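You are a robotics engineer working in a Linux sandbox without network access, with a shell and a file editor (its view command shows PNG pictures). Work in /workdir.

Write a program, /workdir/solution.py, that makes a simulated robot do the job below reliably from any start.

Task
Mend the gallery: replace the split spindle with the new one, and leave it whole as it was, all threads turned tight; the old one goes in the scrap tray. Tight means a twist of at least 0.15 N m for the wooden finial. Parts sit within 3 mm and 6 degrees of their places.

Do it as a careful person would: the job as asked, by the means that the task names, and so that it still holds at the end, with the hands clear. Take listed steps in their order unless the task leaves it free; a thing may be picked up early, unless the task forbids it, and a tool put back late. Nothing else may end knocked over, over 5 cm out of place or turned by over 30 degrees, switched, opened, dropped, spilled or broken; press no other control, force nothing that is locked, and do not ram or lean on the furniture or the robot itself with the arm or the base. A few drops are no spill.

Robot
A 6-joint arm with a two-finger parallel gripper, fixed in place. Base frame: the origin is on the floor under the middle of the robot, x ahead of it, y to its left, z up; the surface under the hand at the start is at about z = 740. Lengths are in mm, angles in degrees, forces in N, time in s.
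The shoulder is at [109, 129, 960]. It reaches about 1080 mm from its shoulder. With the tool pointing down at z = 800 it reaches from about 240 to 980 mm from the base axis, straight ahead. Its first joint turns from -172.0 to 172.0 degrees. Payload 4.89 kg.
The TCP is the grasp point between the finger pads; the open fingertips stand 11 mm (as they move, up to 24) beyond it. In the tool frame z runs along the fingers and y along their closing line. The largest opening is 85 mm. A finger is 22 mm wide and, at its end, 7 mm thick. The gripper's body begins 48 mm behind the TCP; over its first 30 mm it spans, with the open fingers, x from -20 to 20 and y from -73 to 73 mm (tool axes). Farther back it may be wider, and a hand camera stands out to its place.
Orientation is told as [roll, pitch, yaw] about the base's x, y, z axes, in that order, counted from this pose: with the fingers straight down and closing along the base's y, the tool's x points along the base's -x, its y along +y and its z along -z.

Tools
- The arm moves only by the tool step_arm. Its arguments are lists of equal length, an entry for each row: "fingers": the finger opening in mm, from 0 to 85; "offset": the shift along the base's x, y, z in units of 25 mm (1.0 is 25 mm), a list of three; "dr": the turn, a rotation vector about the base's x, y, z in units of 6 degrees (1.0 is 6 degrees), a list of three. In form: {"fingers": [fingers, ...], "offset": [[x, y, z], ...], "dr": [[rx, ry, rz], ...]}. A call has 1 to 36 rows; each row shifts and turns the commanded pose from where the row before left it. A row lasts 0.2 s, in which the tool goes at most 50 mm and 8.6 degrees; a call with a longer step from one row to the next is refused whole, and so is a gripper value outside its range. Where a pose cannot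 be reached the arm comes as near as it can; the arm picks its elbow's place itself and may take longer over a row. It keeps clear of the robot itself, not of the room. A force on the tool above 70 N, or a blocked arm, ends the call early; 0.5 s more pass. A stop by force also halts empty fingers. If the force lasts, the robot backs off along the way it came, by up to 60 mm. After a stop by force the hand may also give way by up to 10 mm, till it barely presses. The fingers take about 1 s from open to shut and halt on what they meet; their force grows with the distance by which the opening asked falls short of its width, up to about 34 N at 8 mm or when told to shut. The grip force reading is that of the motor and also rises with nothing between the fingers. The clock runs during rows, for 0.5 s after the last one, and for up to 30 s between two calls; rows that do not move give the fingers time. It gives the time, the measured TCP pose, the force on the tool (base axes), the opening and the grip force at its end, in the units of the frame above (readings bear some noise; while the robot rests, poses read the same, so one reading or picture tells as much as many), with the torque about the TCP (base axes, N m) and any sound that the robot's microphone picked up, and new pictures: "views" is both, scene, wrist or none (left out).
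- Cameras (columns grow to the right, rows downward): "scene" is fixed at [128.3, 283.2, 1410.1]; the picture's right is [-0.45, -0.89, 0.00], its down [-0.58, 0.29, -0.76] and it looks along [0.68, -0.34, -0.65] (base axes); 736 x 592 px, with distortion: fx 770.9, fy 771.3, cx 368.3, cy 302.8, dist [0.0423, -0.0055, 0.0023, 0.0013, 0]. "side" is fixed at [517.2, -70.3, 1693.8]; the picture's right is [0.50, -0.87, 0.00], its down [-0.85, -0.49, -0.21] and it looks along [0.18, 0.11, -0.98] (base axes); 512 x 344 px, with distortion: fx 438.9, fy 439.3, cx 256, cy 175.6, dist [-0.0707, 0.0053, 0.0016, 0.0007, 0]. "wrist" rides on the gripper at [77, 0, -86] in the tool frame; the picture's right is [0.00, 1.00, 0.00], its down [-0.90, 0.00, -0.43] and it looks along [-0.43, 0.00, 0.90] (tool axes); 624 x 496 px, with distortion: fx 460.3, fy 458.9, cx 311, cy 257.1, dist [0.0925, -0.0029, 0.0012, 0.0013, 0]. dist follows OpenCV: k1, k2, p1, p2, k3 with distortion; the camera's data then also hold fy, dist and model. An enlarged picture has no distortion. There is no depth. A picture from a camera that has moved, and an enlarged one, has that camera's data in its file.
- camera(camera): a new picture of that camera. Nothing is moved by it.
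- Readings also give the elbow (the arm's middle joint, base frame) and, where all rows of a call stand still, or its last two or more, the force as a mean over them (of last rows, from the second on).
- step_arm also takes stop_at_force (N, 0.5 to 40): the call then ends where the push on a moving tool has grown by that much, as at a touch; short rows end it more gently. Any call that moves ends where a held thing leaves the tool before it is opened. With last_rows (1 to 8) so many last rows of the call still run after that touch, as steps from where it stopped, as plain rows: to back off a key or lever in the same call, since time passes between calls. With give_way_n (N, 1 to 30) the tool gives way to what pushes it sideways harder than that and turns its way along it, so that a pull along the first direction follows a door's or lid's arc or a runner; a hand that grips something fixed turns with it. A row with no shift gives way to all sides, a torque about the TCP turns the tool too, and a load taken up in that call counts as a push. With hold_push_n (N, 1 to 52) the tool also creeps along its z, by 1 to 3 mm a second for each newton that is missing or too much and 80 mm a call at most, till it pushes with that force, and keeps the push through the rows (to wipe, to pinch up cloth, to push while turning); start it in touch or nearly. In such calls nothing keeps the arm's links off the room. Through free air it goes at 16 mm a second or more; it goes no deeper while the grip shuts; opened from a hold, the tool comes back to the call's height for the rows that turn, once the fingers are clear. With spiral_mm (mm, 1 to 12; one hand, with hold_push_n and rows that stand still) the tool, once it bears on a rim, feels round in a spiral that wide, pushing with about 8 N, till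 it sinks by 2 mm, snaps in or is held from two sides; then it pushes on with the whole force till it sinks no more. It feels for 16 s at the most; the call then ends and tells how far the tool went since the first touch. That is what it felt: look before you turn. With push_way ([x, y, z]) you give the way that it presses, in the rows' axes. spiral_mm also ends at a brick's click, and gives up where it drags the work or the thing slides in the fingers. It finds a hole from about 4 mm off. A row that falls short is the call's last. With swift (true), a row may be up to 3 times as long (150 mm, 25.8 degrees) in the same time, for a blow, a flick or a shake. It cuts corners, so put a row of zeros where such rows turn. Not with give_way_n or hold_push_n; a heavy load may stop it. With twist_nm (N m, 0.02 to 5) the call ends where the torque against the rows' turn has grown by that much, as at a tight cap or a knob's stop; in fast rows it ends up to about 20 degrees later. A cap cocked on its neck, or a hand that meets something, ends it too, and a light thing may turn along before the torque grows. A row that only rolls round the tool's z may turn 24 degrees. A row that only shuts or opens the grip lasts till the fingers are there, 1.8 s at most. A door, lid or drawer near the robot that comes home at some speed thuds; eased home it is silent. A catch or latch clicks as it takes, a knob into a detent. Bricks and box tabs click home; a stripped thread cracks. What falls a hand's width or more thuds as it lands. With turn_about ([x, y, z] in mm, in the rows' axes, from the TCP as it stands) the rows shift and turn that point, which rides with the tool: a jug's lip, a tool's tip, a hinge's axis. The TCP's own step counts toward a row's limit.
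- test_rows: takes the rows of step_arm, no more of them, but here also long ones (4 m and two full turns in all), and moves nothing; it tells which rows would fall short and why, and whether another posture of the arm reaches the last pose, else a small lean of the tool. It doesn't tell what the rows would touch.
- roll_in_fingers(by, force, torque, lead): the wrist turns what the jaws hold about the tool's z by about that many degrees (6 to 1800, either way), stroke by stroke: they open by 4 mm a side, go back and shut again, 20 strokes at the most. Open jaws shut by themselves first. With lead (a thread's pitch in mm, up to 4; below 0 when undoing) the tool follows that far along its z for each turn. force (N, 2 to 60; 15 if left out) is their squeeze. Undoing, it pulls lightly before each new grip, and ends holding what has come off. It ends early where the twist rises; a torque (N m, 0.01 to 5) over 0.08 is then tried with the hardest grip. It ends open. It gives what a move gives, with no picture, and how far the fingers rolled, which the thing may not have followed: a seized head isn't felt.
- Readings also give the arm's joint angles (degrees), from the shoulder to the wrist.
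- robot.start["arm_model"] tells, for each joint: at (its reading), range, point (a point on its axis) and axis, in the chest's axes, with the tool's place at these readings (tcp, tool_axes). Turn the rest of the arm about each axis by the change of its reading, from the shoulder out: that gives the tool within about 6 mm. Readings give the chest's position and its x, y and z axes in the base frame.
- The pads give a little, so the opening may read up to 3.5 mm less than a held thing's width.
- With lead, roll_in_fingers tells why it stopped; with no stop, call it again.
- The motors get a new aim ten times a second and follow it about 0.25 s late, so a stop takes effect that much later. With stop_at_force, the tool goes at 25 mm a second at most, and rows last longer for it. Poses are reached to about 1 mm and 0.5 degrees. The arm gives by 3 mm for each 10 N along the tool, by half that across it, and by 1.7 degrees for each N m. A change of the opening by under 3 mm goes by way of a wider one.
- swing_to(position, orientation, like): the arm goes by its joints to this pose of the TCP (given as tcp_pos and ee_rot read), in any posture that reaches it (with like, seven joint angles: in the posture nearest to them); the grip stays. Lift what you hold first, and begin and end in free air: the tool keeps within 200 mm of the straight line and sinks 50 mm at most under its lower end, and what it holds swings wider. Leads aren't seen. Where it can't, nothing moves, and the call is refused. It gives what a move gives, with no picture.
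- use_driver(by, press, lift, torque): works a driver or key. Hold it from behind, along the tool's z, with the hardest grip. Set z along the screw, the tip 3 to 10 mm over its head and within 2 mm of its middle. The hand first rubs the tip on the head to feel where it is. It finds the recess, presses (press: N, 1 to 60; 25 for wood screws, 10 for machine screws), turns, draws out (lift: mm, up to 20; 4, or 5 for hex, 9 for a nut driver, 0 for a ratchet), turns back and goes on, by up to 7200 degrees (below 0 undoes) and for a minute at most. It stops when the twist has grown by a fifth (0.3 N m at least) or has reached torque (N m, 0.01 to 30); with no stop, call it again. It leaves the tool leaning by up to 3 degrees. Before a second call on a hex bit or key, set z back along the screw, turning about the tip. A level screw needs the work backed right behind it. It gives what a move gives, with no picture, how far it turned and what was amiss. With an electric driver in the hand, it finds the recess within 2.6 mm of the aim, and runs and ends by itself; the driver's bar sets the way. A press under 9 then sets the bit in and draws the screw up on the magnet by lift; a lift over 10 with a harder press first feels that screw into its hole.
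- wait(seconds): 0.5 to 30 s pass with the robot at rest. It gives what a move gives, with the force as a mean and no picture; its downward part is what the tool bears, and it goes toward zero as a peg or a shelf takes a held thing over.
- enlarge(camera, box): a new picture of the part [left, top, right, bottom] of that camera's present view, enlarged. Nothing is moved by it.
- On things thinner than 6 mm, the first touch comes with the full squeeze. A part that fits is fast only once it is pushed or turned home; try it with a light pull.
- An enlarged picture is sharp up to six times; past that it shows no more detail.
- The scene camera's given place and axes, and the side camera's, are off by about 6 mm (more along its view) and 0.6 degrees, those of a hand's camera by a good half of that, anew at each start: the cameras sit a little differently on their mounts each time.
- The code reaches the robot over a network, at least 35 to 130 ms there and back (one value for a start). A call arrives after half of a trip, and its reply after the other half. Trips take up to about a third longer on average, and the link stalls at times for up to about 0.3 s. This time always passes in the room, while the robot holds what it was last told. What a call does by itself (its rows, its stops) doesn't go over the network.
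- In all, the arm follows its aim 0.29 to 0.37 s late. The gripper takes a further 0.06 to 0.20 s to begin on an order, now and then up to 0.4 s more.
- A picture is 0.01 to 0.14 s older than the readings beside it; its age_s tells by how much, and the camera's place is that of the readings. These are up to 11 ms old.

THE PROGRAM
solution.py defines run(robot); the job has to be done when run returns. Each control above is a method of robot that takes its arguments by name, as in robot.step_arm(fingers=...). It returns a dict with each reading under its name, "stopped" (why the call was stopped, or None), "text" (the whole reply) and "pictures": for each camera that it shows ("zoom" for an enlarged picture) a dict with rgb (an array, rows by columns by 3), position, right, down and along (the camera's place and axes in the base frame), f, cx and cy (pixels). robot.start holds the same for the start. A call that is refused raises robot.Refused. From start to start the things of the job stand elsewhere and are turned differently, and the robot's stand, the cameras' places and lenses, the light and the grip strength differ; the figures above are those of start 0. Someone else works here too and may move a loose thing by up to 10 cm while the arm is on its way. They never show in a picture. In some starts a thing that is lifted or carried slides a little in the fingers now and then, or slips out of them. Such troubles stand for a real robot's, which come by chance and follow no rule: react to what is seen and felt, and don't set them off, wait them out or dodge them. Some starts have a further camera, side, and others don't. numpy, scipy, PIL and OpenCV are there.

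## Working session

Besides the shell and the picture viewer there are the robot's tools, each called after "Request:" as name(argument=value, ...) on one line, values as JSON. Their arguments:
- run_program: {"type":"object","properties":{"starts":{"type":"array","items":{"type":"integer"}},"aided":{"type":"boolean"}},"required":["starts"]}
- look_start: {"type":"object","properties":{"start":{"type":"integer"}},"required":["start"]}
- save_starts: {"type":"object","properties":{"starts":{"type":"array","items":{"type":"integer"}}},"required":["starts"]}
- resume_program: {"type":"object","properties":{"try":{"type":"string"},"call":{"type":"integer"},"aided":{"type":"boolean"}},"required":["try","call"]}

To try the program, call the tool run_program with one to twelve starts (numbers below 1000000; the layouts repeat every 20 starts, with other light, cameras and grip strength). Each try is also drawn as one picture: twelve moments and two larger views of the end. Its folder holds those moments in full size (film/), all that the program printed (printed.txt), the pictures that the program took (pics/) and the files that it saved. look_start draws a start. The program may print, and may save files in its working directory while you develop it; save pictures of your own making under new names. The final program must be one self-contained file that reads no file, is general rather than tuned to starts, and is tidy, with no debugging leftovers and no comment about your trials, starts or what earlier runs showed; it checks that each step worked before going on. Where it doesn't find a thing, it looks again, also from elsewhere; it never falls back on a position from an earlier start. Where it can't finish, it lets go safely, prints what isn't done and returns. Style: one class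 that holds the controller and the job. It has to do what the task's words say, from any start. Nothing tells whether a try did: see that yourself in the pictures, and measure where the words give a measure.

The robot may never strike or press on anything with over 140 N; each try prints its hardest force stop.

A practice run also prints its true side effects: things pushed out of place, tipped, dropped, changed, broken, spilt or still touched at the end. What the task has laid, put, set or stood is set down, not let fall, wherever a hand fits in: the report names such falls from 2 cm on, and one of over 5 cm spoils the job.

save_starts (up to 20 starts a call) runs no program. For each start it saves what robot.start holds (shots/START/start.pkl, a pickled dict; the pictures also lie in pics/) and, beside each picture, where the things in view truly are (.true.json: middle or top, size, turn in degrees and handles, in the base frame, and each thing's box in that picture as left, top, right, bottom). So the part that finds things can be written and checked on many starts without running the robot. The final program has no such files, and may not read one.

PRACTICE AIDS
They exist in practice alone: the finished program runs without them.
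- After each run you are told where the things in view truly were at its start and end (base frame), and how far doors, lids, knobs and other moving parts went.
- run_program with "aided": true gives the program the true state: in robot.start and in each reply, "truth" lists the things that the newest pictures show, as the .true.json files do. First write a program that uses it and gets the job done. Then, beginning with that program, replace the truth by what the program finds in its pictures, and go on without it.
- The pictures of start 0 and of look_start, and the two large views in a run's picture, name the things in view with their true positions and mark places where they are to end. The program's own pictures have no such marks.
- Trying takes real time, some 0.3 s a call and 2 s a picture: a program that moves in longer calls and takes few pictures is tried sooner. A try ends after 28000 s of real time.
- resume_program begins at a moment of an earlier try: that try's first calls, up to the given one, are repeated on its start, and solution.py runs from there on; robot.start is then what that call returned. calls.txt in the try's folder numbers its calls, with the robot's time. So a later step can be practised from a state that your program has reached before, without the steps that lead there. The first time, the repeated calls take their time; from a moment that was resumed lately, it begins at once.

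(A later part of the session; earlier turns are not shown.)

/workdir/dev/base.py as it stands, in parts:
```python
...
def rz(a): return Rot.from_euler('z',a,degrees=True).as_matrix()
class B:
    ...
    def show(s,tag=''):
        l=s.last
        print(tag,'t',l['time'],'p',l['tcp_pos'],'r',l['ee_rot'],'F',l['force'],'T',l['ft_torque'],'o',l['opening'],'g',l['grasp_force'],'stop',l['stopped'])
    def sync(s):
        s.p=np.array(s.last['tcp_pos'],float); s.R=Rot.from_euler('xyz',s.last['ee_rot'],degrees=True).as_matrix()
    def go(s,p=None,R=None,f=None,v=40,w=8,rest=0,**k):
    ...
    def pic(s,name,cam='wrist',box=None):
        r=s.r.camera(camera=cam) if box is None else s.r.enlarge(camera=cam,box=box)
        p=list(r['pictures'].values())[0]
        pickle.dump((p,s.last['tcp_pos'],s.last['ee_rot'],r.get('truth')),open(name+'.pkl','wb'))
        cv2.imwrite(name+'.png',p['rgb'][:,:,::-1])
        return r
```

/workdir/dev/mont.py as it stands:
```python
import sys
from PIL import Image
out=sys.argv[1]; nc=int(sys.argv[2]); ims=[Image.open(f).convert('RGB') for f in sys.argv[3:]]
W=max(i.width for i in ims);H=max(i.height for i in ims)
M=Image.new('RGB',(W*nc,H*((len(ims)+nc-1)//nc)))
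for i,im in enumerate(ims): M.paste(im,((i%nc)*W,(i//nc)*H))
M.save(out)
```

Request:
resume_program(try="003_start0", call=17, aided=true)

```text
start 0: the program ran to its end; ended at 222 s after 4 calls; force stops 0; side effects: ga finial0 is still touched; picture: runs/004_start0/film.png
truly, at the start (base frame, mm): spindle middle [639.0, 146.0, 803.0], turned -45.0 degrees; spindle middle [491.0, 124.0, 794.0], turned -45.0 degrees; spindle middle [689.0, 95.0, 803.0], turned -45.0 degrees; spindle middle [715.0, 70.0, 803.0], turned -45.0 degrees; spindle middle [740.0, 45.0, 803.0], turned -45.0 degrees; gallery hand rail middle [689.0, 95.0, 848.0], turned -45.0 degrees; wooden finial middle [612.0, 173.0, 875.0], turned -45.0 degrees; wooden finial middle [767.0, 18.0, 875.0], turned -45.0 degrees; split spindle middle [664.0, 121.0, 803.0], turned -45.0 degrees; scrap tray top [810.0, -124.0, 744.0], turned -45.0 degrees; scrap tray middle [810.0, -124.0, 753.0], turned -45.0 degrees
truly, at the end (base frame, mm): spindle middle [639.0, 146.0, 803.0], turned -45.0 degrees; spindle middle [491.0, 124.0, 794.0], turned -45.0 degrees; spindle middle [689.0, 95.0, 803.0], turned -45.0 degrees; spindle middle [715.0, 70.0, 803.0], turned -45.0 degrees; spindle middle [740.0, 45.0, 803.0], turned -45.0 degrees; gallery hand rail middle [689.0, 95.0, 848.0], turned -45.0 degrees; wooden finial middle [612.0, 172.0, 911.0], turned 51.0 degrees; wooden finial middle [767.0, 18.0, 875.0], turned -45.0 degrees; split spindle middle [664.0, 121.0, 803.0], turned -45.0 degrees; scrap tray top [810.0, -124.0, 744.0], turned -45.0 degrees; gallery leaflet middle [908.0, 177.0, 873.0], turned -61.0 degrees; scrap tray middle [810.0, -124.0, 753.0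], turned -45.0 degrees
time: 219.0
tcp_pos: [611.2, 172.4, 898.0]
ee_rot: [-1.1, 0.0, 155.3]
force: [0.5, 0.7, -0.3]
ft_torque: [0.01, -0.02, 0.03]
opening: 23.0
grasp_force: 33.9
joint angles: [3.5, 18.8, 0.0, 106.0, 125.3, 89.0, -151.8]
elbow: [195.2, 13.4, 1363.6]
chest position: [0.1, -0.0, 960.0]
chest axes: [[1.0, 0.0, 0.0], [0.0, 1.0, 0.0], [0.0, 0.0, 1.0]]
fingers rolled: -110.0
strokes: 2
stopped: it has come off its thread and is still held 5.5795674324035645
{'stopped': 'it has come off its thread and is still held', 'time': 219.0, 'tcp_pos': [611.2, 172.4, 898.0], 'ee_rot': [-1.1, 0.0, 155.3], 'force': [0.5, 0.7, -0.3], 'ft_torque': [0.01, -0.02, 0.03], 'opening': 23.0, 'grasp_force': 33.9, 'joint angles': [3.5, 18.8, 0.0, 106.0, 125.3, 89.0, -151.8], 'elbow': [195.2, 13.4, 1363.6], 'chest position': [0.1, -0.0, 960.0], 'chest axes': [[1.0, 0.0, 0.0], [0.0, 1.0, 0.0], [0.0, 0.0, 1.0]], 'fingers rolled': -110.0, 'strokes': 2}
 t 221.3 p [612.0, 171.8, 921.9] r [-1.1, 0.0, 155.3] F [0.5, -0.2, 0.7] T [-0.01, -0.02, -0.03] o 23.0 g 33.4 stop None
[{'name': 'wooden finial', 'centre': [612.0, 172.0, 911.0], 'size': [24.0, 24.0, 41.0], 'yaw': 51.0, 'tilt': 2, 'foot_top_z': [890.0, 932.0]}, {'name': 'wooden finial', 'centre': [767.0, 18.0, 875.0], 'size': [24.0, 24.0, 41.0], 'yaw': -45.0, 'tilt': 0, 'foot_top_z': [855.0, 896.0]}]
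```

```bash
cd /workdir/runs/004_start0; python3 ../../dev/mont.py /workdir/m.png 2 g0.png h0.png; cat calls.txt | tail -5
```

```text
17 210.8 s roll_in_fingers
18 219.0 s roll_in_fingers
19 219.1 s camera
20 221.3 s step_arm
21 221.5 s camera
```

View /workdir/m.png

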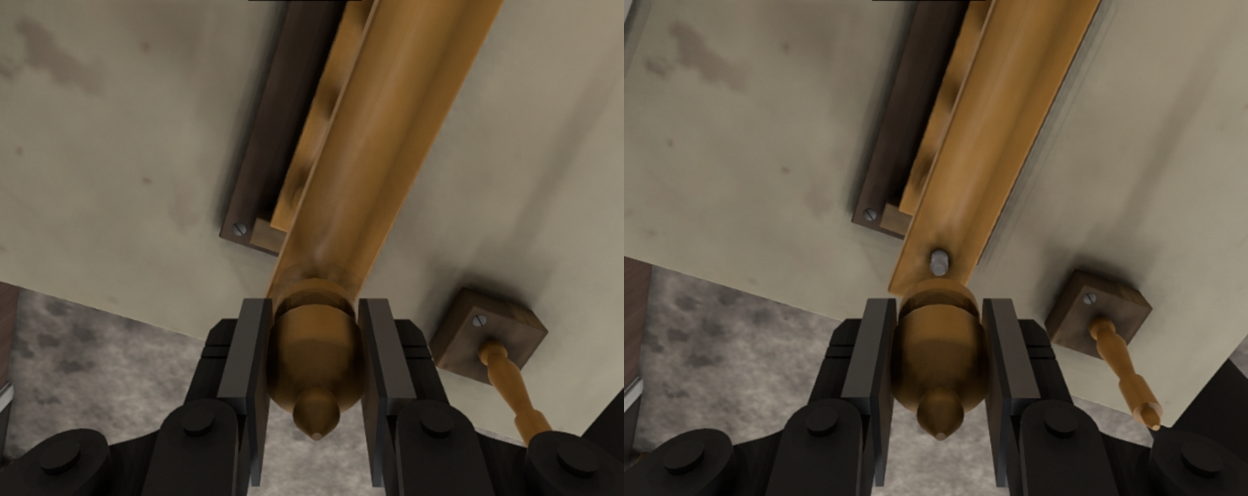

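```bash
cd /workdir; cat > dev/e4.py <<'E'
def things(r):
    th=r['truth']; return th['things'] if isinstance(th,dict) else th
def rows(b,L,**k):
    b.last=b.r.step_arm(fingers=[float(x[0]) for x in L],offset=[(np.array(x[1])/25).tolist() for x in L],dr=[(np.array(x[2])/6).tolist() for x in L],**k)
    for x in L:
        b.p=b.p+x[1]; b.R=Rot.from_rotvec(x[2],degrees=True).as_matrix()@b.R; b.f=x[0]
    if b.last['stopped']: b.sync()
    return b.last
Z=[0,0,0]
def run(robot):
    b=B(robot)
    c=np.array([689.43,95.46,848]);yaw=-45
    G=rz(yaw)
    def W(u,v,z): 
        q=G@np.array([u,v,0.]); return np.array([c[0]+q[0],c[1]+q[1],z])
    Ry=rz(yaw+90)
    def mf(): return b.last.get('mean force')
    for u,pu in ((-110,-40),(110,60)):
        b.go(W(u,0,940),Ry,f=36,rest=2); b.show()
        b.go(rest=2); b.show()
        b.go(W(u,0,884),v=15,rest=2); b.show()
        j=b.last['joint angles'][6]
        b.go(R=rz(-(150-j))@b.R,w=24); b.show(); print(b.last['joint angles'])
        for k in range(12):
            rows(b,[(0,Z,Z),(0,[0,0,1.0],Z)]+[(0,Z,[0,0,24])]*13+[(0,Z,Z)]); b.show('turned')
            rows(b,[(0,[0,0,1.5],Z)]+[(0,Z,Z)]*3); b.show('pull'); print(mf(),b.p)
            r=b.pic('s');print([t for t in things(r) if 'finial' in t['name']])
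            if mf()[2]>-2: break
            rows(b,[(0,[0,0,-1.63],Z),(34,Z,Z)]+[(34,Z,[0,0,-24])]*13); b.show('back')
        b.go(b.p+[0,0,30],v=10)
        b.go(R=rz(-120)@b.R,w=24)
        b.go(W(pu,-160,930),Ry,rest=2); b.pic('held%d'%u)
        b.go(W(pu,-160,785),rest=1); b.show()
        b.go(W(pu,-160,755),v=3,stop_at_force=3); b.show('touch')
        b.go(f=40,rest=1); b.show(); b.go(b.p+[0,0,60]); r=b.pic('put%d'%u); print([t for t in things(r) if 'finial' in t['name']])
        b.go(W(pu,-160,940))
    R2=rz(yaw)
    b.go(W(0,0,940),R2,f=50,w=8)
    b.go(W(0,0,865),v=20,rest=2); b.show()
    b.go(f=0,rest=2); b.show('grip rail'); b.pic('r0')
    for i in range(4):
        b.go(b.p+[0,0,7],v=3,rest=2); b.show('lift'); print(mf())
    b.go(W(0,0,920),rest=2); b.pic('r1'); b.pic('r1s','scene')
    b.go(W(20,-90,920)); b.go(W(20,-90,780))
    b.go(W(20,-90,750),v=3,stop_at_force=3); b.show('touch')
    b.go(f=45,rest=1); b.go(b.p+[0,0,180]); r=b.pic('r2'); print(things(r))
    tilt=Ry@Rot.from_euler('y',-55,degrees=True).as_matrix()
    b.go(W(-70,-70,960),Ry,f=85)
    b.go(W(-70,-60,910),tilt,rest=2); b.pic('t0')
    b.go(W(-70,0,950),Ry,rest=2); b.pic('t1')
E
cat dev/base.py dev/e4.py > solution.py
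```

```text
(no output)
```

Request:
run_program(starts=[0], aided=true)

```text
start 0: the program ran to its end; ended at 179 s after 92 calls; force stops 0; side effects: none; picture: runs/005_start0/film.png
truly, at the start (base frame, mm): spindle middle [639.0, 146.0, 803.0], turned -45.0 degrees; spindle middle [491.0, 124.0, 794.0], turned -45.0 degrees; spindle middle [689.0, 95.0, 803.0], turned -45.0 degrees; spindle middle [715.0, 70.0, 803.0], turned -45.0 degrees; spindle middle [740.0, 45.0, 803.0], turned -45.0 degrees; gallery hand rail middle [689.0, 95.0, 848.0], turned -45.0 degrees; wooden finial middle [612.0, 173.0, 875.0], turned -45.0 degrees; wooden finial middle [767.0, 18.0, 875.0], turned -45.0 degrees; split spindle middle [664.0, 121.0, 803.0], turned -45.0 degrees; scrap tray top [810.0, -124.0, 744.0], turned -45.0 degrees; scrap tray middle [810.0, -124.0, 753.0], turned -45.0 degrees
truly, at the end (base frame, mm): spindle middle [639.0, 146.0, 803.0], turned -45.0 degrees; spindle middle [491.0, 124.0, 794.0], turned -45.0 degrees; spindle middle [689.0, 95.0, 803.0], turned -45.0 degrees; spindle middle [715.0, 70.0, 803.0], turned -45.0 degrees; spindle middle [740.0, 45.0, 803.0], turned -45.0 degrees; gallery hand rail middle [690.0, 95.0, 848.0], turned -45.0 degrees; wooden finial middle [612.0, 173.0, 880.0], turned 66.0 degrees; wooden finial middle [767.0, 18.0, 879.0], turned 120.0 degrees; split spindle middle [664.0, 121.0, 803.0], turned -45.0 degrees; scrap tray top [810.0, -124.0, 744.0], turned -45.0 degrees; gallery leaflet middle [908.0, 177.0, 873.0], turned -61.0 degrees; scrap tray middle [810.0, -124.0, 753.0], turned -45.0 degrees
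7] F [-2.2, 1.6, -9.8] T [-0.02, 0.04, -0.09] o 26.0 g 33.6 stop None
[-2.08, 1.04, -9.69]
lift t 156.7 p [689.5, 96.7, 868.5] r [-0.3, 0.3, -45.0] F [-3.1, 1.0, -25.0] T [0.11, 0.08, -0.15] o 26.0 g 33.4 stop None
[-2.54, 1.04, -27.31]
lift t 158.4 p [690.3, 95.7, 875.3] r [-0.2, 0.3, -44.9] F [-2.3, 4.0, -27.1] T [0.06, 0.04, -0.1] o 26.0 g 33.3 stop None
[-2.06, 3.28, -25.64]
lift t 159.8 p [691.0, 95.8, 893.6] r [0.2, -0.3, -44.8] F [0.1, 0.0, 0.3] T [-0.01, 0.03, -0.01] o 0.0 g 26.1 stop stopped in row 4: the held thing left the tool; the commanded pose is now the measured one
None
touch t 166.5 p [639.6, 17.5, 763.9] r [0.1, -0.2, -44.8] F [0.0, -0.2, 0.6] T [-0.01, -0.01, 0.0] o 0.0 g 26.8 stop stopped in row 8: the force on the tool changed by as much as was asked; the commanded pose now lies on the row's line, as far along as the tool got
[{'name': 'spindle', 'centre': [639.0, 146.0, 803.0], 'size': [14.0, 14.0, 92.0], 'yaw': -45.0, 'tilt': 0, 'foot_top_z': [757.0, 849.0]}, {'name': 'spindle', 'centre': [491.0, 124.0, 794.0], 'size': [14.0, 14.0, 92.0], 'yaw': -45.0, 'tilt': 0, 'foot_top_z': [748.0, 840.0]}, {'name': 'spindle', 'centre': [689.0, 95.0, 803.0], 'size': [14.0, 14.0, 92.0], 'yaw': -45.0, 'tilt': 0, 'foot_top_z': [757.0, 849.0]}, {'name': 'spindle', 'centre': [715.0, 70.0, 803.0], 'size': [14.0, 14.0, 92.0], 'yaw': -45.0, 'tilt': 0, 'foot_top_z': [757.0, 849.0]}, {'name': 'spindle', 'centre': [740.0, 45.0, 803.0], 'size': [14.0, 14.0, 92.0], 'yaw': -45.0, 'tilt': 0, 'foot_top_z': [757.0, 849.0]}, {'name': 'gallery hand rail', 'centre': [690.0, 95.0, 848.0], 'size': [260.0, 26.0, 14.0], 'yaw': -45.0, 'tilt': 0, 'foot_top_z': [841.0, 855.0]}, {'name': 'wooden finial', 'centre': [612.0, 173.0, 880.0], 'size': [24.0, 24.0, 41.0], 'yaw': 66.0, 'tilt': 0,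 'foot_top_z': [859.0, 900.0]}, {'name': 'wooden finial', 'centre': [767.0, 18.0, 879.0], 'size': [24.0, 24.0, 41.0], 'yaw': 120.0, 'tilt': 0, 'foot_top_z': [858.0, 899.0]}, {'name': 'split spindle', 'centre': [664.0, 121.0, 803.0], 'size': [14.0, 14.0, 92.0], 'yaw': -45.0, 'tilt': 0, 'foot_top_z': [757.0, 849.0]}, {'name': 'scrap tray', 'top': [810.0, -124.0, 744.0], 'size': [80.0, 130.0], 'yaw': -45.0}, {'name': 'scrap tray', 'centre': [810.0, -124.0, 753.0], 'size': [90.0, 140.0, 26.0], 'yaw': -45.0, 'tilt': 0, 'foot_top_z': [740.0, 766.0]}, {'name': 'gallery leaflet', 'centre': [908.0, 177.0, 873.0], 'size': [420.0, 193.0, 265.0], 'yaw': -61.0, 'tilt': 0, 'foot_top_z': [740.0, 1005.0]}]
```

```bash
cd /workdir; cut -c1-260 runs/005_start0/printed.txt | head -70
```

```text
 t 2.5 p [609.0, 172.7, 941.0] r [0.2, -0.1, 45.2] F [-0.1, 0.2, 0.6] T [-0.03, 0.01, 0.03] o 36.3 g 0.0 stop None
 t 3.9 p [609.0, 172.5, 941.0] r [0.2, -0.2, 45.2] F [-0.4, 0.2, 0.3] T [0.02, 0.03, -0.01] o 36.3 g 0.0 stop None
 t 5.8 p [610.6, 173.7, 884.0] r [0.2, -0.2, 45.2] F [0.2, -0.3, -0.5] T [0.01, -0.03, 0.0] o 36.3 g 0.1 stop None
 t 8.0 p [612.3, 175.0, 883.3] r [0.0, -0.1, 179.5] F [-0.1, -0.4, -0.7] T [-0.03, 0.03, 0.0] o 36.3 g 0.2 stop None
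[4.2, 20.5, 0.0, 105.9, 126.3, 90.0, -175.3]
turned t 9.9 p [612.4, 173.2, 883.4] r [0.1, -0.1, 179.7] F [-0.1, -6.9, -2.4] T [0.04, -0.07, -0.04] o 22.9 g 33.4 stop None
pull t 11.4 p [612.4, 173.2, 883.4] r [0.2, -0.2, 179.8] F [1.9, -6.4, -6.5] T [0.0, -0.04, -0.02] o 22.9 g 33.7 stop None
[1.01, -6.33, -6.95] [611.64825407 173.24174593 886.5       ]
[{'name': 'wooden finial', 'centre': [612.0, 173.0, 875.0], 'size': [24.0, 24.0, 41.0], 'yaw': -45.0, 'tilt': 0, 'foot_top_z': [855.0, 896.0]}, {'name': 'wooden finial', 'centre': [767.0, 18.0, 875.0], 'size': [24.0, 24.0, 41.0], 'yaw': -45.0, 'tilt': 0, 'foot
back t 15.6 p [611.4, 174.2, 884.2] r [0.1, 0.1, -132.3] F [-0.3, -0.2, 0.4] T [0.0, 0.01, -0.02] o 33.4 g 0.1 stop None
turned t 20.1 p [612.0, 173.2, 885.5] r [0.4, 0.2, 179.5] F [4.9, -3.6, -0.5] T [-0.16, -0.12, 0.0] o 23.6 g 34.0 stop None
pull t 21.6 p [612.1, 173.3, 885.5] r [0.4, -0.1, 179.6] F [2.6, -5.7, -4.4] T [-0.04, -0.14, 0.0] o 23.6 g 34.0 stop None
[1.87, -6.16, -4.25] [611.64825407 173.24174593 887.37      ]
[{'name': 'wooden finial', 'centre': [612.0, 173.0, 876.0], 'size': [24.0, 24.0, 41.0], 'yaw': -93.0, 'tilt': 0, 'foot_top_z': [856.0, 897.0]}, {'name': 'wooden finial', 'centre': [767.0, 18.0, 875.0], 'size': [24.0, 24.0, 41.0], 'yaw': -45.0, 'tilt': 0, 'foot
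back t 26.0 p [610.9, 175.6, 885.7] r [0.2, -0.1, -132.4] F [1.0, -0.1, 0.4] T [-0.03, -0.01, -0.01] o 33.9 g 0.0 stop None
turned t 30.3 p [612.6, 173.4, 886.9] r [0.5, 0.2, 179.9] F [4.8, -8.3, 2.1] T [-0.11, -0.12, -0.02] o 23.4 g 33.9 stop None
pull t 31.8 p [612.6, 173.4, 886.9] r [0.6, 0.1, 179.9] F [7.2, -7.6, -2.8] T [-0.03, -0.13, -0.01] o 23.4 g 33.9 stop None
[5.78, -8.68, -3.12] [611.64825407 173.24174593 888.24      ]
[{'name': 'wooden finial', 'centre': [612.0, 173.0, 877.0], 'size': [24.0, 24.0, 41.0], 'yaw': -139.0, 'tilt': 0, 'foot_top_z': [857.0, 898.0]}, {'name': 'wooden finial', 'centre': [767.0, 18.0, 875.0], 'size': [24.0, 24.0, 41.0], 'yaw': -45.0, 'tilt': 0, 'foo
back t 36.2 p [611.5, 176.0, 886.6] r [0.3, 0.0, -132.5] F [-1.0, -0.1, -0.4] T [-0.01, 0.01, -0.01] o 33.8 g 0.1 stop None
turned t 40.5 p [612.4, 173.4, 887.8] r [0.6, 0.1, 179.5] F [0.0, -5.6, 2.8] T [-0.06, -0.04, 0.06] o 23.1 g 33.9 stop None
pull t 42.0 p [612.4, 173.4, 887.8] r [0.6, 0.1, 179.5] F [0.4, -7.0, -2.1] T [0.12, -0.03, 0.0] o 23.1 g 33.1 stop None
[0.4, -6.15, -2.0] [611.64825407 173.24174593 889.11      ]
[{'name': 'wooden finial', 'centre': [612.0, 173.0, 878.0], 'size': [24.0, 24.0, 41.0], 'yaw': 166.0, 'tilt': 0, 'foot_top_z': [858.0, 899.0]}, {'name': 'wooden finial', 'centre': [767.0, 18.0, 875.0], 'size': [24.0, 24.0, 41.0], 'yaw': -45.0, 'tilt': 0, 'foot
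back t 46.4 p [612.1, 175.3, 886.5] r [0.3, 0.0, -132.5] F [0.7, -0.4, 0.1] T [0.0, -0.03, -0.03] o 33.5 g 0.1 stop None
turned t 50.7 p [613.3, 173.5, 888.1] r [0.5, 0.3, 179.9] F [4.9, -6.0, 0.7] T [-0.02, -0.2, 0.03] o 23.6 g 33.3 stop None
pull t 52.2 p [613.3, 173.5, 888.1] r [0.4, 0.2, 179.9] F [7.3, -6.2, -4.6] T [-0.08, -0.2, 0.04] o 23.6 g 33.7 stop None
[8.26, -5.76, -4.7] [611.64825407 173.24174593 889.98      ]
[{'name': 'wooden finial', 'centre': [612.0, 173.0, 879.0], 'size': [24.0, 24.0, 41.0], 'yaw': 118.0, 'tilt': 0, 'foot_top_z': [858.0, 899.0]}, {'name': 'wooden finial', 'centre': [767.0, 18.0, 875.0], 'size': [24.0, 24.0, 41.0], 'yaw': -45.0, 'tilt': 0, 'foot
back t 56.6 p [612.0, 175.1, 889.5] r [0.3, -0.1, -132.3] F [0.7, -0.8, -1.1] T [0.02, 0.0, -0.01] o 34.2 g 0.1 stop None
turned t 60.9 p [612.6, 173.3, 890.2] r [0.4, 0.3, -180.0] F [3.2, -4.0, 1.8] T [-0.04, 0.0, -0.03] o 23.2 g 33.8 stop None
pull t 62.5 p [612.6, 173.3, 890.2] r [0.5, 0.4, -180.0] F [4.6, -5.8, -0.8] T [0.11, 0.0, -0.01] o 23.2 g 33.8 stop None
[3.88, -5.25, -1.06] [611.64825407 173.24174593 890.85      ]
[{'name': 'wooden finial', 'centre': [612.0, 173.0, 880.0], 'size': [24.0, 24.0, 41.0], 'yaw': 72.0, 'tilt': 0, 'foot_top_z': [859.0, 900.0]}, {'name': 'wooden finial', 'centre': [767.0, 18.0, 875.0], 'size': [24.0, 24.0, 41.0], 'yaw': -45.0, 'tilt': 0, 'foot_
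 t 71.3 p [547.4, 10.5, 783.4] r [0.0, 0.1, 44.9] F [0.7, -0.1, 1.0] T [0.0, 0.0, 0.0] o 0.0 g 26.4 stop None
touch t 73.8 p [548.9, 10.1, 763.8] r [0.0, 0.1, 44.9] F [-0.9, -0.6, 1.7] T [0.01, -0.01, 0.0] o 0.0 g 26.2 stop stopped in row 10: the force on the tool changed by as much as was asked; the commanded pose now lies on the row's line, as far along as the tool 
 t 75.6 p [548.9, 10.1, 763.8] r [0.0, 0.1, 44.9] F [-0.1, 0.0, -0.2] T [0.06, 0.01, 0.01] o 39.9 g 0.0 stop None
[{'name': 'wooden finial', 'centre': [612.0, 173.0, 880.0], 'size': [24.0, 24.0, 41.0], 'yaw': 66.0, 'tilt': 0, 'foot_top_z': [859.0, 900.0]}, {'name': 'wooden finial', 'centre': [767.0, 18.0, 875.0], 'size': [24.0, 24.0, 41.0], 'yaw': -45.0, 'tilt': 0, 'foot_
 t 80.6 p [767.1, 17.9, 939.9] r [0.0, 0.1, 44.9] F [-0.5, 0.0, 0.0] T [-0.03, -0.02, -0.01] o 35.8 g 0.0 stop None
 t 81.9 p [767.0, 17.9, 940.1] r [0.0, 0.0, 44.9] F [-1.0, -1.1, -0.1] T [0.0, 0.03, 0.02] o 35.8 g 0.0 stop None
 t 83.8 p [766.1, 17.4, 884.7] r [0.0, 0.1, 44.9] F [0.1, -0.2, -0.3] T [0.02, 0.01, 0.0] o 35.8 g 0.1 stop None
 t 85.8 p [767.9, 19.0, 884.2] r [0.1, -0.1, 166.1] F [-0.9, 0.3, -0.4] T [-0.04, -0.03, -0.02] o 35.8 g 0.0 stop None
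[-9.3, 35.6, 0.0, 81.7, 117.2, 90.1, -175.5]
turned t 87.7 p [767.4, 17.6, 884.4] r [0.2, -0.1, 166.0] F [2.1, -3.8, -2.5] T [0.0, 0.03, 0.0] o 23.6 g 33.8 stop None
pull t 89.2 p [767.4, 17.6, 884.4] r [0.2, -0.1, 166.0] F [-1.9, -5.0, -6.1] T [-0.02, -0.11, -0.02] o 23.6 g 33.8 stop None
[-1.53, -5.09, -5.73] [767.21174593  17.67825407 886.5       ]
[{'name': 'wooden finial', 'centre': [612.0, 173.0, 880.0], 'size': [24.0, 24.0, 41.0], 'yaw': 66.0, 'tilt': 0, 'foot_top_z': [859.0, 900.0]}, {'name': 'wooden finial', 'centre': [767.0, 18.0, 875.0], 'size': [24.0, 24.0, 41.0], 'yaw': -45.0, 'tilt': 0, 'foot_
back t 93.4 p [765.9, 19.3, 884.5] r [0.2, -0.3, -146.1] F [0.2, 0.0, -0.8] T [0.02, -0.01, -0.05] o 34.0 g 0.0 stop None
turned t 97.7 p [767.4, 17.9, 886.5] r [0.1, -0.1, 166.1] F [-0.1, -5.6, -0.7] T [0.14, 0.0, -0.01] o 23.1 g 33.9 stop None
pull t 99.3 p [767.4, 17.9, 886.5] r [0.0, -0.1, 166.1] F [1.1, -3.6, -0.9] T [0.14, -0.02, 0.02] o 23.1 g 34.1 stop None
[1.48, -3.94, -2.0] [767.21174593  17.67825407 887.37      ]
[{'name': 'wooden finial', 'centre': [612.0, 173.0, 880.0], 'size': [24.0, 24.0, 41.0], 'yaw': 66.0, 'tilt': 0, 'foot_top_z': [859.0, 900.0]}, {'name': 'wooden finial', 'centre': [767.0, 18.0, 876.0], 'size': [24.0, 24.0, 41.0], 'yaw': -92.0, 'tilt': 0, 'foot_
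back t 103.6 p [767.3, 19.8, 886.3] r [0.2, 0.0, -146.0] F [0.5, 0.2, 0.0] T [0.0, 0.01, -0.01] o 33.4 g 0.0 stop None
turned t 107.9 p [768.4, 17.6, 887.6] r [0.5, 0.1, 165.8] F [1.9, -4.6, 1.8] T [-0.05, -0.19, -0.01] o 23.6 g 34.4 stop None
pull t 109.5 p [768.4, 17.6, 887.6] r [0.5, 0.1, 165.8] F [1.2, -6.4, -2.2] T [0.07, -0.2, 0.03] o 23.6 g 33.6 stop None
[2.52, -6.38, -2.77] [767.21174593  17.67825407 888.24      ]
[{'name': 'wooden finial', 'centre': [612.0, 173.0, 880.0], 'size': [24.0, 24.0, 41.0], 'yaw': 66.0, 'tilt': 0, 'foot_top_z': [859.0, 900.0]}, {'name': 'wooden finial', 'centre': [767.0, 18.0, 877.0], 'size': [24.0, 24.0, 41.0], 'yaw': -141.0, 'tilt': 0, 'foot
back t 113.8 p [767.4, 20.2, 886.9] r [0.1, 0.0, -146.1] F [-0.2, 0.0, 0.2] T [-0.04, -0.04, 0.01] o 33.8 g 0.1 stop None
turned t 118.3 p [768.7, 17.7, 887.9] r [0.4, 0.2, 166.3] F [6.0, -7.8, -2.1] T [0.15, -0.11, 0.03] o 23.7 g 33.8 stop None
pull t 119.9 p [768.6, 17.6, 887.9] r [0.3, 0.2, 166.3] F [7.8, -5.3, -3.4] T [-0.01, -0.16, -0.01] o 23.7 g 34.2 stop None
[7.07, -5.57, -3.94] [767.21174593  17.67825407 889.11      ]
[{'name': 'wooden finial', 'centre': [612.0, 173.0, 880.0], 'size': [24.0, 24.0, 41.0], 'yaw': 66.0, 'tilt': 0, 'foot_top_z': [859.0, 900.0]}, {'name': 'wooden finial', 'centre': [767.0, 18.0, 878.0], 'size': [24.0, 24.0, 41.0], 'yaw': 172.0, 'tilt': 0, 'foot_
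back t 124.2 p [766.6, 19.1, 888.2] r [0.1, -0.2, -146.2] F [-0.6, 0.7, -0.6] T [0.0, 0.01, -0.01] o 34.2 g 0.0 stop None
turned t 128.5 p [767.6, 17.9, 889.4] r [0.4, -0.1, 166.0] F [-2.8, -8.0, 2.5] T [0.09, -0.11, -0.03] o 23.1 g 34.2 stop None
pull t 130.0 p [767.6, 17.9, 889.4] r [0.4, -0.2, 166.0] F [-2.1, -7.3, -2.3] T [-0.08, 0.01, 0.0] o 23.1 g 34.3 stop None
[-2.18, -7.78, -1.95] [767.21174593  17.67825407 889.98      ]
[{'name': 'wooden finial', 'centre': [612.0, 173.0, 880.0], 'size': [24.0, 24.0, 41.0], 'yaw': 66.0, 'tilt': 0, 'foot_top_z': [859.0, 900.0]}, {'name': 'wooden finial', 'centre': [767.0, 18.0, 879.0], 'size': [24.0, 24.0, 41.0], 'yaw': 123.0, 'tilt': 0, 'foot_
 t 138.7 p [619.6, -57.8, 784.8] r [0.2, -0.1, 44.7] F [0.6, 0.8, 0.6] T [0.0, 0.01, 0.0] o 0.0 g 26.8 stop None
touch t 141.2 p [619.1, -60.0, 763.9] r [0.1, -0.1, 44.7] F [-0.4, -0.2, 0.7] T [0.02, 0.04, 0.02] o 0.0 g 26.4 stop stopped in row 9: the force on the tool changed by as much as was asked; the commanded pose now lies on the row's line, as far along as the too
 t 143.3 p [619.8, -60.6, 763.9] r [0.1, -0.1, 44.7] F [0.1, -0.2, -0.4] T [-0.02, 0.0, 0.05] o 40.1 g 0.0 stop None
```

```bash
cd /workdir; cat > dev/base.py <<'E'
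import numpy as np, pickle, cv2
from scipy.spatial.transform import Rotation as Rot
def rz(a): return Rot.from_euler('z',a,degrees=True).as_matrix()
def ry(a): return Rot.from_euler('y',a,degrees=True).as_matrix()
Z=[0,0,0]
def things(r):
    th=r['truth']; return th['things'] if isinstance(th,dict) else th
class B:
    def __init__(s,robot):
        s.r=robot; s.last=robot.start; s.f=robot.start['opening']
        if robot.start['grasp_force']>10: s.f=0
    @property
    def p(s): return np.array(s.last['tcp_pos'],float)
    @property
    def R(s): return Rot.from_euler('xyz',s.last['ee_rot'],degrees=True).as_matrix()
    @property
    def F(s): return np.array(s.last.get('mean force',s.last['force']))
    def show(s,tag=''):
        l=s.last
        print(tag,'t',l['time'],'p',l['tcp_pos'],'r',l['ee_rot'],'F',s.F,'T',l['ft_torque'],'o',l['opening'],'g',l['grasp_force'],l['stopped'] or '')
    def rows(s,L,**k):
        while L:
            a,L=L[:36],L[36:]
            s.last=s.r.step_arm(fingers=[float(x[0]) for x in a],offset=[(np.array(x[1])/25).tolist() for x in a],dr=[(np.array(x[2])/6).tolist() for x in a],**k)
            s.f=a[-1][0]
            if s.last['stopped']: break
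        return s.last
    def by(s,d,rv=Z,f=None,v=40,w=8,rest=0,**k):
        if f is not None: s.f=f
        d=np.array(d,float);rv=np.array(rv,float)
        n=max(1,int(np.ceil(max(np.linalg.norm(d)/v,np.linalg.norm(rv)/w))))
        return s.rows([(s.f,d/n,rv/n)]*n+[(s.f,Z,Z)]*rest,**k)
    def go(s,p=None,R=None,**k):
        d=Z if p is None else np.array(p,float)-s.p
        rv=Z if R is None else Rot.from_matrix(R@s.R.T).as_rotvec(degrees=True)
        return s.by(d,rv,**k)
    def at(s,p,R,tol=0.3,**k):
        s.go(p,R,**k)
        for i in range(5):
            e=np.linalg.norm(s.p-p); a=np.degrees(Rot.from_matrix(R@s.R.T).magnitude())
            if e<tol and a<0.15: break
            s.go(p,R)
        print('   at: iters',i,'err',np.round(s.p-p,2))
    def pic(s,name,cam='wrist',box=None):
        r=s.r.camera(camera=cam) if box is None else s.r.enlarge(camera=cam,box=box)
        p=list(r['pictures'].values())[0]
        pickle.dump((p,s.last['tcp_pos'],s.last['ee_rot'],r.get('truth')),open(name+'.pkl','wb'))
        cv2.imwrite(name+'.png',p['rgb'][:,:,::-1])
        return r
    def tr(s,name,key):
        r=s.pic(name); print([(t['centre'],t['yaw'],t['tilt'],t['foot_top_z']) for t in things(r) if key in t['name'] and 'centre' in t])
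c=np.array([689.43,95.46,848]);yaw=-45
G=rz(yaw)
def W(u,v,z): 
    q=G@np.array([u,v,0.]); return np.array([c[0]+q[0],c[1]+q[1],z])
Ry=rz(yaw+90); R2=rz(yaw)
E
cat > dev/e5.py <<'E'
def run(robot):
    b=B(robot)
    for u,pu in ((-110,-40),(110,60)):
        b.go(W(u,0,940),Ry,f=36)
        j=b.last['joint angles'][6]
        b.by(Z,[0,0,-(156-j)],w=24); print(b.last['joint angles'])
        R=rz(b.last['ee_rot'][2])
        b.at(W(u,0,915),R)
        b.at(W(u,0,884),R,v=15); b.show()
        for k in range(12):
            b.rows([(0,Z,Z),(0,Z,Z)]); b.show('grip')
            z0=b.p[2]
            b.rows([(0,[0,0,1.0],Z)]+[(0,Z,[0,0,24])]*13+[(0,[0,0,2.0],Z)]+[(0,Z,Z)]*2); b.show('turned')
            up=3
            while b.F[2]>-3.5 and up<10:
                b.by([0,0,2],rest=2); up+=2; b.show('  pull')
            if b.F[2]>-3.5: break
            z1=b.p[2]
            b.rows([(0,[0,0,z1-z0-up],Z),(34,Z,Z)]+[(34,Z,[0,0,-24])]*13); b.show('back')
            b.go(W(u,0,z1),R)
        b.by([0,0,30],v=10)
        b.by(Z,[0,0,-120],w=24)
        b.go(W(pu,-160,930),Ry,rest=2); b.tr('held%d'%u,'finial')
        b.at(W(pu,-160,785),Ry); b.show()
        b.go(W(pu,-160,755),v=3,stop_at_force=3); b.show('touch')
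        b.by(Z,f=40); b.show(); b.by([0,0,60]); b.tr('put%d'%u,'finial')
        b.go(W(pu,-160,940))
    b.go(W(0,0,940),R2,f=50,w=8)
    b.at(W(0,0,865),R2,v=20); b.show()
    b.by(Z,f=0,rest=2); b.show('grip rail'); b.pic('r0')
    for i in range(6):
        b.by([0,0,4],v=2,rest=2); b.show('lift')
    b.go(W(0,0,920),rest=2); b.tr('r1','rail'); b.pic('r1s','scene')
    b.go(W(20,-90,920)); b.at(W(20,-90,780),R2)
    b.go(W(20,-90,750),v=3,stop_at_force=3); b.show('touch')
    b.by(Z,f=45); b.by([0,0,180]); b.tr('r2','')
    tilt=Ry@ry(-55)
    b.go(W(-70,-70,960),Ry,f=85)
    b.go(W(-70,-60,910),tilt,rest=2); b.pic('t0')
    b.go(W(-70,0,950),Ry,rest=2); b.pic('t1')
E
cat dev/base.py dev/e5.py > solution.py
```

```text
(no output)
```

Request:
run_program(starts=[0], aided=true)

```text
start 0: the program ran to its end; ended at 267 s after 153 calls; force stops 0; side effects: none; picture: runs/006_start0/film.png
truly, at the start (base frame, mm): spindle middle [639.0, 146.0, 803.0], turned -45.0 degrees; spindle middle [491.0, 124.0, 794.0], turned -45.0 degrees; spindle middle [689.0, 95.0, 803.0], turned -45.0 degrees; spindle middle [715.0, 70.0, 803.0], turned -45.0 degrees; spindle middle [740.0, 45.0, 803.0], turned -45.0 degrees; gallery hand rail middle [689.0, 95.0, 848.0], turned -45.0 degrees; wooden finial middle [612.0, 173.0, 875.0], turned -45.0 degrees; wooden finial middle [767.0, 18.0, 875.0], turned -45.0 degrees; split spindle middle [664.0, 121.0, 803.0], turned -45.0 degrees; scrap tray top [810.0, -124.0, 744.0], turned -45.0 degrees; scrap tray middle [810.0, -124.0, 753.0], turned -45.0 degrees
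truly, at the end (base frame, mm): spindle middle [639.0, 146.0, 803.0], turned -45.0 degrees; spindle middle [491.0, 124.0, 794.0], turned -45.0 degrees; spindle middle [689.0, 95.0, 803.0], turned -45.0 degrees; spindle middle [715.0, 70.0, 803.0], turned -45.0 degrees; spindle middle [740.0, 45.0, 803.0], turned -45.0 degrees; gallery hand rail middle [640.0, 18.0, 747.0], turned -45.0 degrees; wooden finial middle [548.0, 11.0, 760.0], turned -135.0 degrees; wooden finial middle [617.0, -60.0, 760.0], turned -120.0 degrees; split spindle middle [664.0, 121.0, 803.0], turned -45.0 degrees; scrap tray top [810.0, -124.0, 744.0], turned -45.0 degrees; gallery leaflet middle [908.0, 177.0, 873.0], turned -61.0 degrees; scrap tray middle [810.0, -124.0, 753.0], turned -45.0 degrees
0, 940.0])]
   at: iters 4 err [-0.32  0.    0.9 ]
 t 219.8 p [618.4, -60.1, 785.9] r [0.4, 0.0, 45.4] F [-0.4  1.   0.4] T [-0.01, 0.01, 0.02] o 23.1 g 33.7 
touch t 221.8 p [618.5, -59.2, 773.0] r [0.4, 0.0, 45.4] F [-0.1  0.5  0.5] T [0.02, 0.03, -0.01] o 23.1 g 33.6 stopped in row 6: the force on the tool changed by as much as was asked; the commanded pose now lies on the row's line, as far along as the tool got
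 t 223.1 p [618.5, -59.2, 773.0] r [0.4, 0.0, 45.4] F [0.09 0.07 0.06] T [0.0, -0.02, 0.04] o 39.7 g 0.1 
[([548.0, 11.0, 760.0], -135.0, 0, [740.0, 781.0]), ([617.0, -60.0, 760.0], -120.0, 0, [740.0, 781.0])]
   at: iters 4 err [ 0.07 -0.76 -0.2 ]
 t 235.1 p [689.5, 94.7, 864.8] r [0.1, 0.2, -45.0] F [-0.2 -0.7  0.4] T [0.0, 0.0, -0.03] o 49.5 g 0.1 
grip rail t 237.2 p [689.5, 94.8, 864.9] r [0.0, -0.2, -45.0] F [-0.13  0.01  0.11] T [-0.07, -0.05, 0.0] o 25.9 g 33.5 
lift t 238.9 p [689.8, 95.7, 868.4] r [0.0, -0.1, -45.0] F [-0.35  0.06 -0.51] T [-0.01, -0.02, 0.02] o 25.9 g 34.0 
lift t 240.5 p [689.9, 95.7, 872.2] r [0.0, -0.1, -45.0] F [-0.02 -0.11 -0.45] T [-0.03, -0.02, -0.02] o 25.9 g 33.9 
lift t 242.0 p [689.3, 94.6, 876.5] r [0.0, -0.1, -45.0] F [-0.04  0.16 -0.46] T [-0.02, 0.0, 0.01] o 25.9 g 33.5 
lift t 243.5 p [690.2, 95.1, 879.9] r [0.0, 0.0, -45.0] F [-1.68  1.85 -1.1 ] T [0.07, 0.07, 0.0] o 25.9 g 34.0 
lift t 245.1 p [690.1, 94.6, 884.0] r [0.0, 0.2, -44.9] F [-2.41  2.63 -1.24] T [0.09, 0.14, 0.04] o 25.9 g 33.6 
lift t 246.6 p [690.2, 94.7, 888.1] r [0.0, -0.1, -45.0] F [ 0.11  0.13 -0.72] T [-0.01, 0.02, -0.01] o 25.9 g 34.0 
[([688.0, 95.0, 903.0], -45.0, 0, [896.0, 910.0])]
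   at: iters 2 err [ 0.17  0.22 -0.1 ]
touch t 254.8 p [640.1, 17.9, 777.7] r [0.0, -0.1, -45.0] F [-0.7 -1.1  0.3] T [0.03, 0.02, 0.03] o 0.1 g 27.4 stopped in row 3: the force on the tool changed by as much as was asked; the commanded pose now lies on the row's line, as far along as the tool got
[([639.0, 146.0, 803.0], -45.0, 0, [757.0, 849.0]), ([491.0, 124.0, 794.0], -45.0, 0, [748.0, 840.0]), ([689.0, 95.0, 803.0], -45.0, 0, [757.0, 849.0]), ([715.0, 70.0, 803.0], -45.0, 0, [757.0, 849.0]), ([740.0, 45.0, 803.0], -45.0, 0, [757.0, 849.0]), ([640.0, 18.0, 747.0], -45.0, 0, [740.0, 754.0]), ([548.0, 11.0, 760.0], -135.0, 0, [740.0, 781.0]), ([617.0, -60.0, 760.0], -120.0, 0, [740.0, 781.0]), ([664.0, 121.0, 803.0], -45.0, 0, [757.0, 849.0]), ([810.0, -124.0, 753.0], -45.0, 0, [740.0, 766.0]), ([908.0, 177.0, 873.0], -61.0, 0, [740.0, 1005.0])]
```

```bash
cd /workdir; cut -c1-200 runs/006_start0/printed.txt | grep -v -E '^(grip t|back)' | head -70
```

```text
[4.1, 16.1, 0.0, 102.2, 118.2, 90.1, 156.4]
   at: iters 4 err [ 0.05  0.06 -0.7 ]
   at: iters 4 err [-0.95 -0.14 -0.2 ]
 t 16.4 p [610.7, 173.1, 883.8] r [-0.3, 0.3, -152.1] F [-0.4 -0.3  0.3] T [-0.01, 0.03, 0.02] o 36.1 g 0.1 
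turned t 22.1 p [610.7, 173.5, 884.9] r [-0.2, 0.0, 160.4] F [ 0.68  3.92 -2.81] T [-0.06, -0.08, -0.02] o 23.0 g 34.1 
  pull t 23.5 p [610.8, 173.4, 884.9] r [-0.3, -0.1, 160.4] F [ 1.12  3.56 -5.42] T [0.0, -0.06, 0.05] o 23.0 g 33.6 
turned t 34.5 p [611.4, 173.4, 885.8] r [-0.2, -0.2, 159.9] F [-0.72 -2.48 -1.61] T [0.01, -0.01, -0.03] o 23.8 g 33.8 
  pull t 35.8 p [611.5, 173.4, 885.8] r [-0.2, -0.3, 159.9] F [-2.   -1.78 -5.68] T [0.05, -0.11, 0.02] o 23.8 g 34.0 
turned t 46.8 p [612.7, 172.8, 887.5] r [0.1, 0.2, 159.9] F [ 4.38 -4.17 -2.89] T [-0.01, -0.12, -0.04] o 23.2 g 33.7 
  pull t 48.1 p [612.7, 172.8, 887.5] r [0.2, 0.1, 159.8] F [ 5.57 -4.5  -9.54] T [-0.04, -0.12, -0.02] o 23.2 g 33.8 
turned t 59.0 p [611.1, 173.4, 887.9] r [0.1, -0.1, 159.7] F [ 0.39 -0.3  -8.54] T [0.01, -0.03, 0.03] o 23.5 g 34.6 
turned t 69.8 p [610.8, 173.6, 888.9] r [0.0, -0.1, 159.9] F [-2.79  1.34 -2.07] T [-0.04, -0.02, -0.04] o 23.6 g 33.9 
  pull t 71.1 p [610.8, 173.6, 888.9] r [0.0, -0.2, 159.9] F [-4.52  2.22 -6.15] T [0.01, 0.0, -0.02] o 23.6 g 34.1 
turned t 81.8 p [611.1, 173.6, 889.2] r [0.3, 0.1, 160.0] F [-1.04 -3.2  -7.14] T [0.03, -0.05, -0.02] o 23.4 g 34.3 
turned t 92.4 p [611.8, 172.8, 892.1] r [-0.1, -0.1, 160.3] F [-2.21  2.85 -0.18] T [0.08, 0.08, -0.04] o 23.6 g 33.1 
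  pull t 93.7 p [611.8, 172.9, 893.8] r [0.0, 0.1, 160.0] F [-0.08 -0.18 -0.23] T [-0.01, 0.0, -0.02] o 23.6 g 34.0 
  pull t 95.1 p [611.4, 171.9, 895.9] r [0.0, 0.1, 160.0] F [-0.35  0.06 -0.26] T [-0.02, -0.02, -0.02] o 23.6 g 33.7 
  pull t 96.4 p [611.3, 172.0, 898.0] r [0.0, 0.1, 160.0] F [-0.11 -0.07  0.35] T [0.01, 0.0, -0.01] o 23.6 g 33.6 
  pull t 97.8 p [611.6, 173.1, 901.0] r [0.0, 0.1, 160.0] F [-0.23 -0.25 -0.15] T [0.0, 0.03, -0.01] o 23.6 g 33.4 
[([548.0, 9.0, 920.0], -136.0, 0, [899.0, 940.0]), ([767.0, 18.0, 875.0], -45.0, 0, [855.0, 896.0])]
   at: iters 4 err [-0.41  0.99  0.2 ]
 t 109.5 p [547.6, 11.6, 785.2] r [0.0, -0.3, 45.0] F [-0.3  0.2  0. ] T [-0.01, -0.01, 0.03] o 23.6 g 33.5 
touch t 111.7 p [548.6, 11.4, 769.3] r [0.0, -0.2, 45.0] F [-0.1  0.8  1.9] T [-0.03, -0.03, 0.01] o 23.6 g 33.2 stopped in row 8: the force on the tool changed by as much as was asked; the commanded 
 t 113.0 p [548.6, 11.4, 769.3] r [0.0, -0.2, 45.0] F [-0.07 -0.01  0.18] T [0.01, 0.01, 0.0] o 40.1 g 0.1 
[([548.0, 11.0, 760.0], -135.0, 0, [740.0, 781.0]), ([767.0, 18.0, 875.0], -45.0, 0, [855.0, 896.0])]
[-9.6, 32.1, 0.0, 78.7, 111.1, 90.3, 156.0]
   at: iters 4 err [-1.21  0.12 -0.1 ]
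   at: iters 4 err [ 0.09 -0.58 -0.6 ]
 t 131.8 p [767.3, 17.1, 883.4] r [0.1, -0.1, -165.4] F [ 0.3 -0.6 -0.9] T [-0.01, 0.02, 0.0] o 36.3 g 0.1 
turned t 137.7 p [767.3, 17.7, 884.5] r [0.1, -0.1, 146.5] F [ 0.47 -0.15 -5.3 ] T [0.0, 0.01, 0.02] o 23.4 g 34.3 
turned t 148.7 p [767.0, 17.9, 885.6] r [0.2, -0.2, 147.0] F [-2.68  0.56 -6.61] T [0.07, 0.01, 0.01] o 23.4 g 33.8 
turned t 159.4 p [767.7, 17.2, 886.8] r [0.3, 0.2, 147.0] F [-3.2   1.26 -3.96] T [0.02, -0.05, -0.02] o 23.7 g 33.4 
turned t 170.7 p [767.6, 17.4, 887.7] r [0.0, 0.0, 147.0] F [-2.83  1.   -4.48] T [0.05, -0.08, -0.03] o 23.6 g 34.0 
turned t 181.3 p [767.1, 18.0, 888.5] r [0.0, -0.2, 146.6] F [-1.19  3.95 -4.32] T [0.0, -0.06, 0.04] o 23.1 g 34.1 
turned t 192.1 p [767.1, 17.7, 889.7] r [0.3, -0.1, 146.4] F [ 0.2  -0.25 -5.22] T [0.02, 0.02, 0.02] o 23.7 g 33.7 
turned t 202.8 p [767.8, 18.0, 893.6] r [0.1, 0.1, 146.3] F [-0.62  0.1   0.36] T [-0.03, -0.01, 0.04] o 23.1 g 33.6 
  pull t 204.2 p [767.0, 18.3, 895.3] r [0.1, 0.1, 146.3] F [-0.14  0.14 -0.2 ] T [-0.03, -0.02, 0.02] o 23.1 g 33.8 
  pull t 205.5 p [767.0, 18.3, 896.4] r [0.1, 0.1, 146.3] F [-0.31 -0.08  0.12] T [0.03, 0.0, -0.02] o 23.1 g 33.9 
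  pull t 206.9 p [767.1, 18.3, 899.4] r [0.1, 0.1, 146.3] F [-0.1  -0.05  0.09] T [0.01, -0.02, 0.02] o 23.1 g 34.1 
  pull t 208.2 p [766.5, 17.5, 901.4] r [0.1, 0.1, 146.3] F [-0.06  0.04 -0.23] T [-0.03, 0.01, -0.01] o 23.1 g 34.1 
[([548.0, 11.0, 760.0], -135.0, 0, [740.0, 781.0]), ([618.0, -60.0, 919.0], -121.0, 0, [899.0, 940.0])]
   at: iters 4 err [-0.32  0.    0.9 ]
 t 219.8 p [618.4, -60.1, 785.9] r [0.4, 0.0, 45.4] F [-0.4  1.   0.4] T [-0.01, 0.01, 0.02] o 23.1 g 33.7 
touch t 221.8 p [618.5, -59.2, 773.0] r [0.4, 0.0, 45.4] F [-0.1  0.5  0.5] T [0.02, 0.03, -0.01] o 23.1 g 33.6 stopped in row 6: the force on the tool changed by as much as was asked; the commanded p
 t 223.1 p [618.5, -59.2, 773.0] r [0.4, 0.0, 45.4] F [0.09 0.07 0.06] T [0.0, -0.02, 0.04] o 39.7 g 0.1 
[([548.0, 11.0, 760.0], -135.0, 0, [740.0, 781.0]), ([617.0, -60.0, 760.0], -120.0, 0, [740.0, 781.0])]
   at: iters 4 err [ 0.07 -0.76 -0.2 ]
 t 235.1 p [689.5, 94.7, 864.8] r [0.1, 0.2, -45.0] F [-0.2 -0.7  0.4] T [0.0, 0.0, -0.03] o 49.5 g 0.1 
grip rail t 237.2 p [689.5, 94.8, 864.9] r [0.0, -0.2, -45.0] F [-0.13  0.01  0.11] T [-0.07, -0.05, 0.0] o 25.9 g 33.5 
lift t 238.9 p [689.8, 95.7, 868.4] r [0.0, -0.1, -45.0] F [-0.35  0.06 -0.51] T [-0.01, -0.02, 0.02] o 25.9 g 34.0 
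lift t 240.5 p [689.9, 95.7, 872.2] r [0.0, -0.1, -45.0] F [-0.02 -0.11 -0.45] T [-0.03, -0.02, -0.02] o 25.9 g 33.9 
lift t 242.0 p [689.3, 94.6, 876.5] r [0.0, -0.1, -45.0] F [-0.04  0.16 -0.46] T [-0.02, 0.0, 0.01] o 25.9 g 33.5 
lift t 243.5 p [690.2, 95.1, 879.9] r [0.0, 0.0, -45.0] F [-1.68  1.85 -1.1 ] T [0.07, 0.07, 0.0] o 25.9 g 34.0 
lift t 245.1 p [690.1, 94.6, 884.0] r [0.0, 0.2, -44.9] F [-2.41  2.63 -1.24] T [0.09, 0.14, 0.04] o 25.9 g 33.6 
lift t 246.6 p [690.2, 94.7, 888.1] r [0.0, -0.1, -45.0] F [ 0.11  0.13 -0.72] T [-0.01, 0.02, -0.01] o 25.9 g 34.0 
[([688.0, 95.0, 903.0], -45.0, 0, [896.0, 910.0])]
   at: iters 2 err [ 0.17  0.22 -0.1 ]
touch t 254.8 p [640.1, 17.9, 777.7] r [0.0, -0.1, -45.0] F [-0.7 -1.1  0.3] T [0.03, 0.02, 0.03] o 0.1 g 27.4 stopped in row 3: the force on the tool changed by as much as was asked; the commanded po
[([639.0, 146.0, 803.0], -45.0, 0, [757.0, 849.0]), ([491.0, 124.0, 794.0], -45.0, 0, [748.0, 840.0]), ([689.0, 95.0, 803.0], -45.0, 0, [757.0, 849.0]), ([715.0, 70.0, 803.0], -45.0, 0, [757.0, 849.0]
```

```bash
cd /workdir/runs/006_start0; tail -22 calls.txt | head -16;  python3 ../../dev/mont.py /workdir/m.png 3 r0.png r1.png r2.png t0.png t1.png put110.png
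```

```text
132 238.9 s step_arm
133 240.5 s step_arm
134 242.0 s step_arm
135 243.5 s step_arm
136 245.1 s step_arm
137 246.6 s step_arm
138 248.0 s step_arm
139 248.1 s camera
140 248.3 s camera
141 249.7 s step_arm
142 251.7 s step_arm
143 252.6 s step_arm
144 253.6 s step_arm
145 254.8 s step_arm
146 256.4 s step_arm
147 258.1 s step_arm
```

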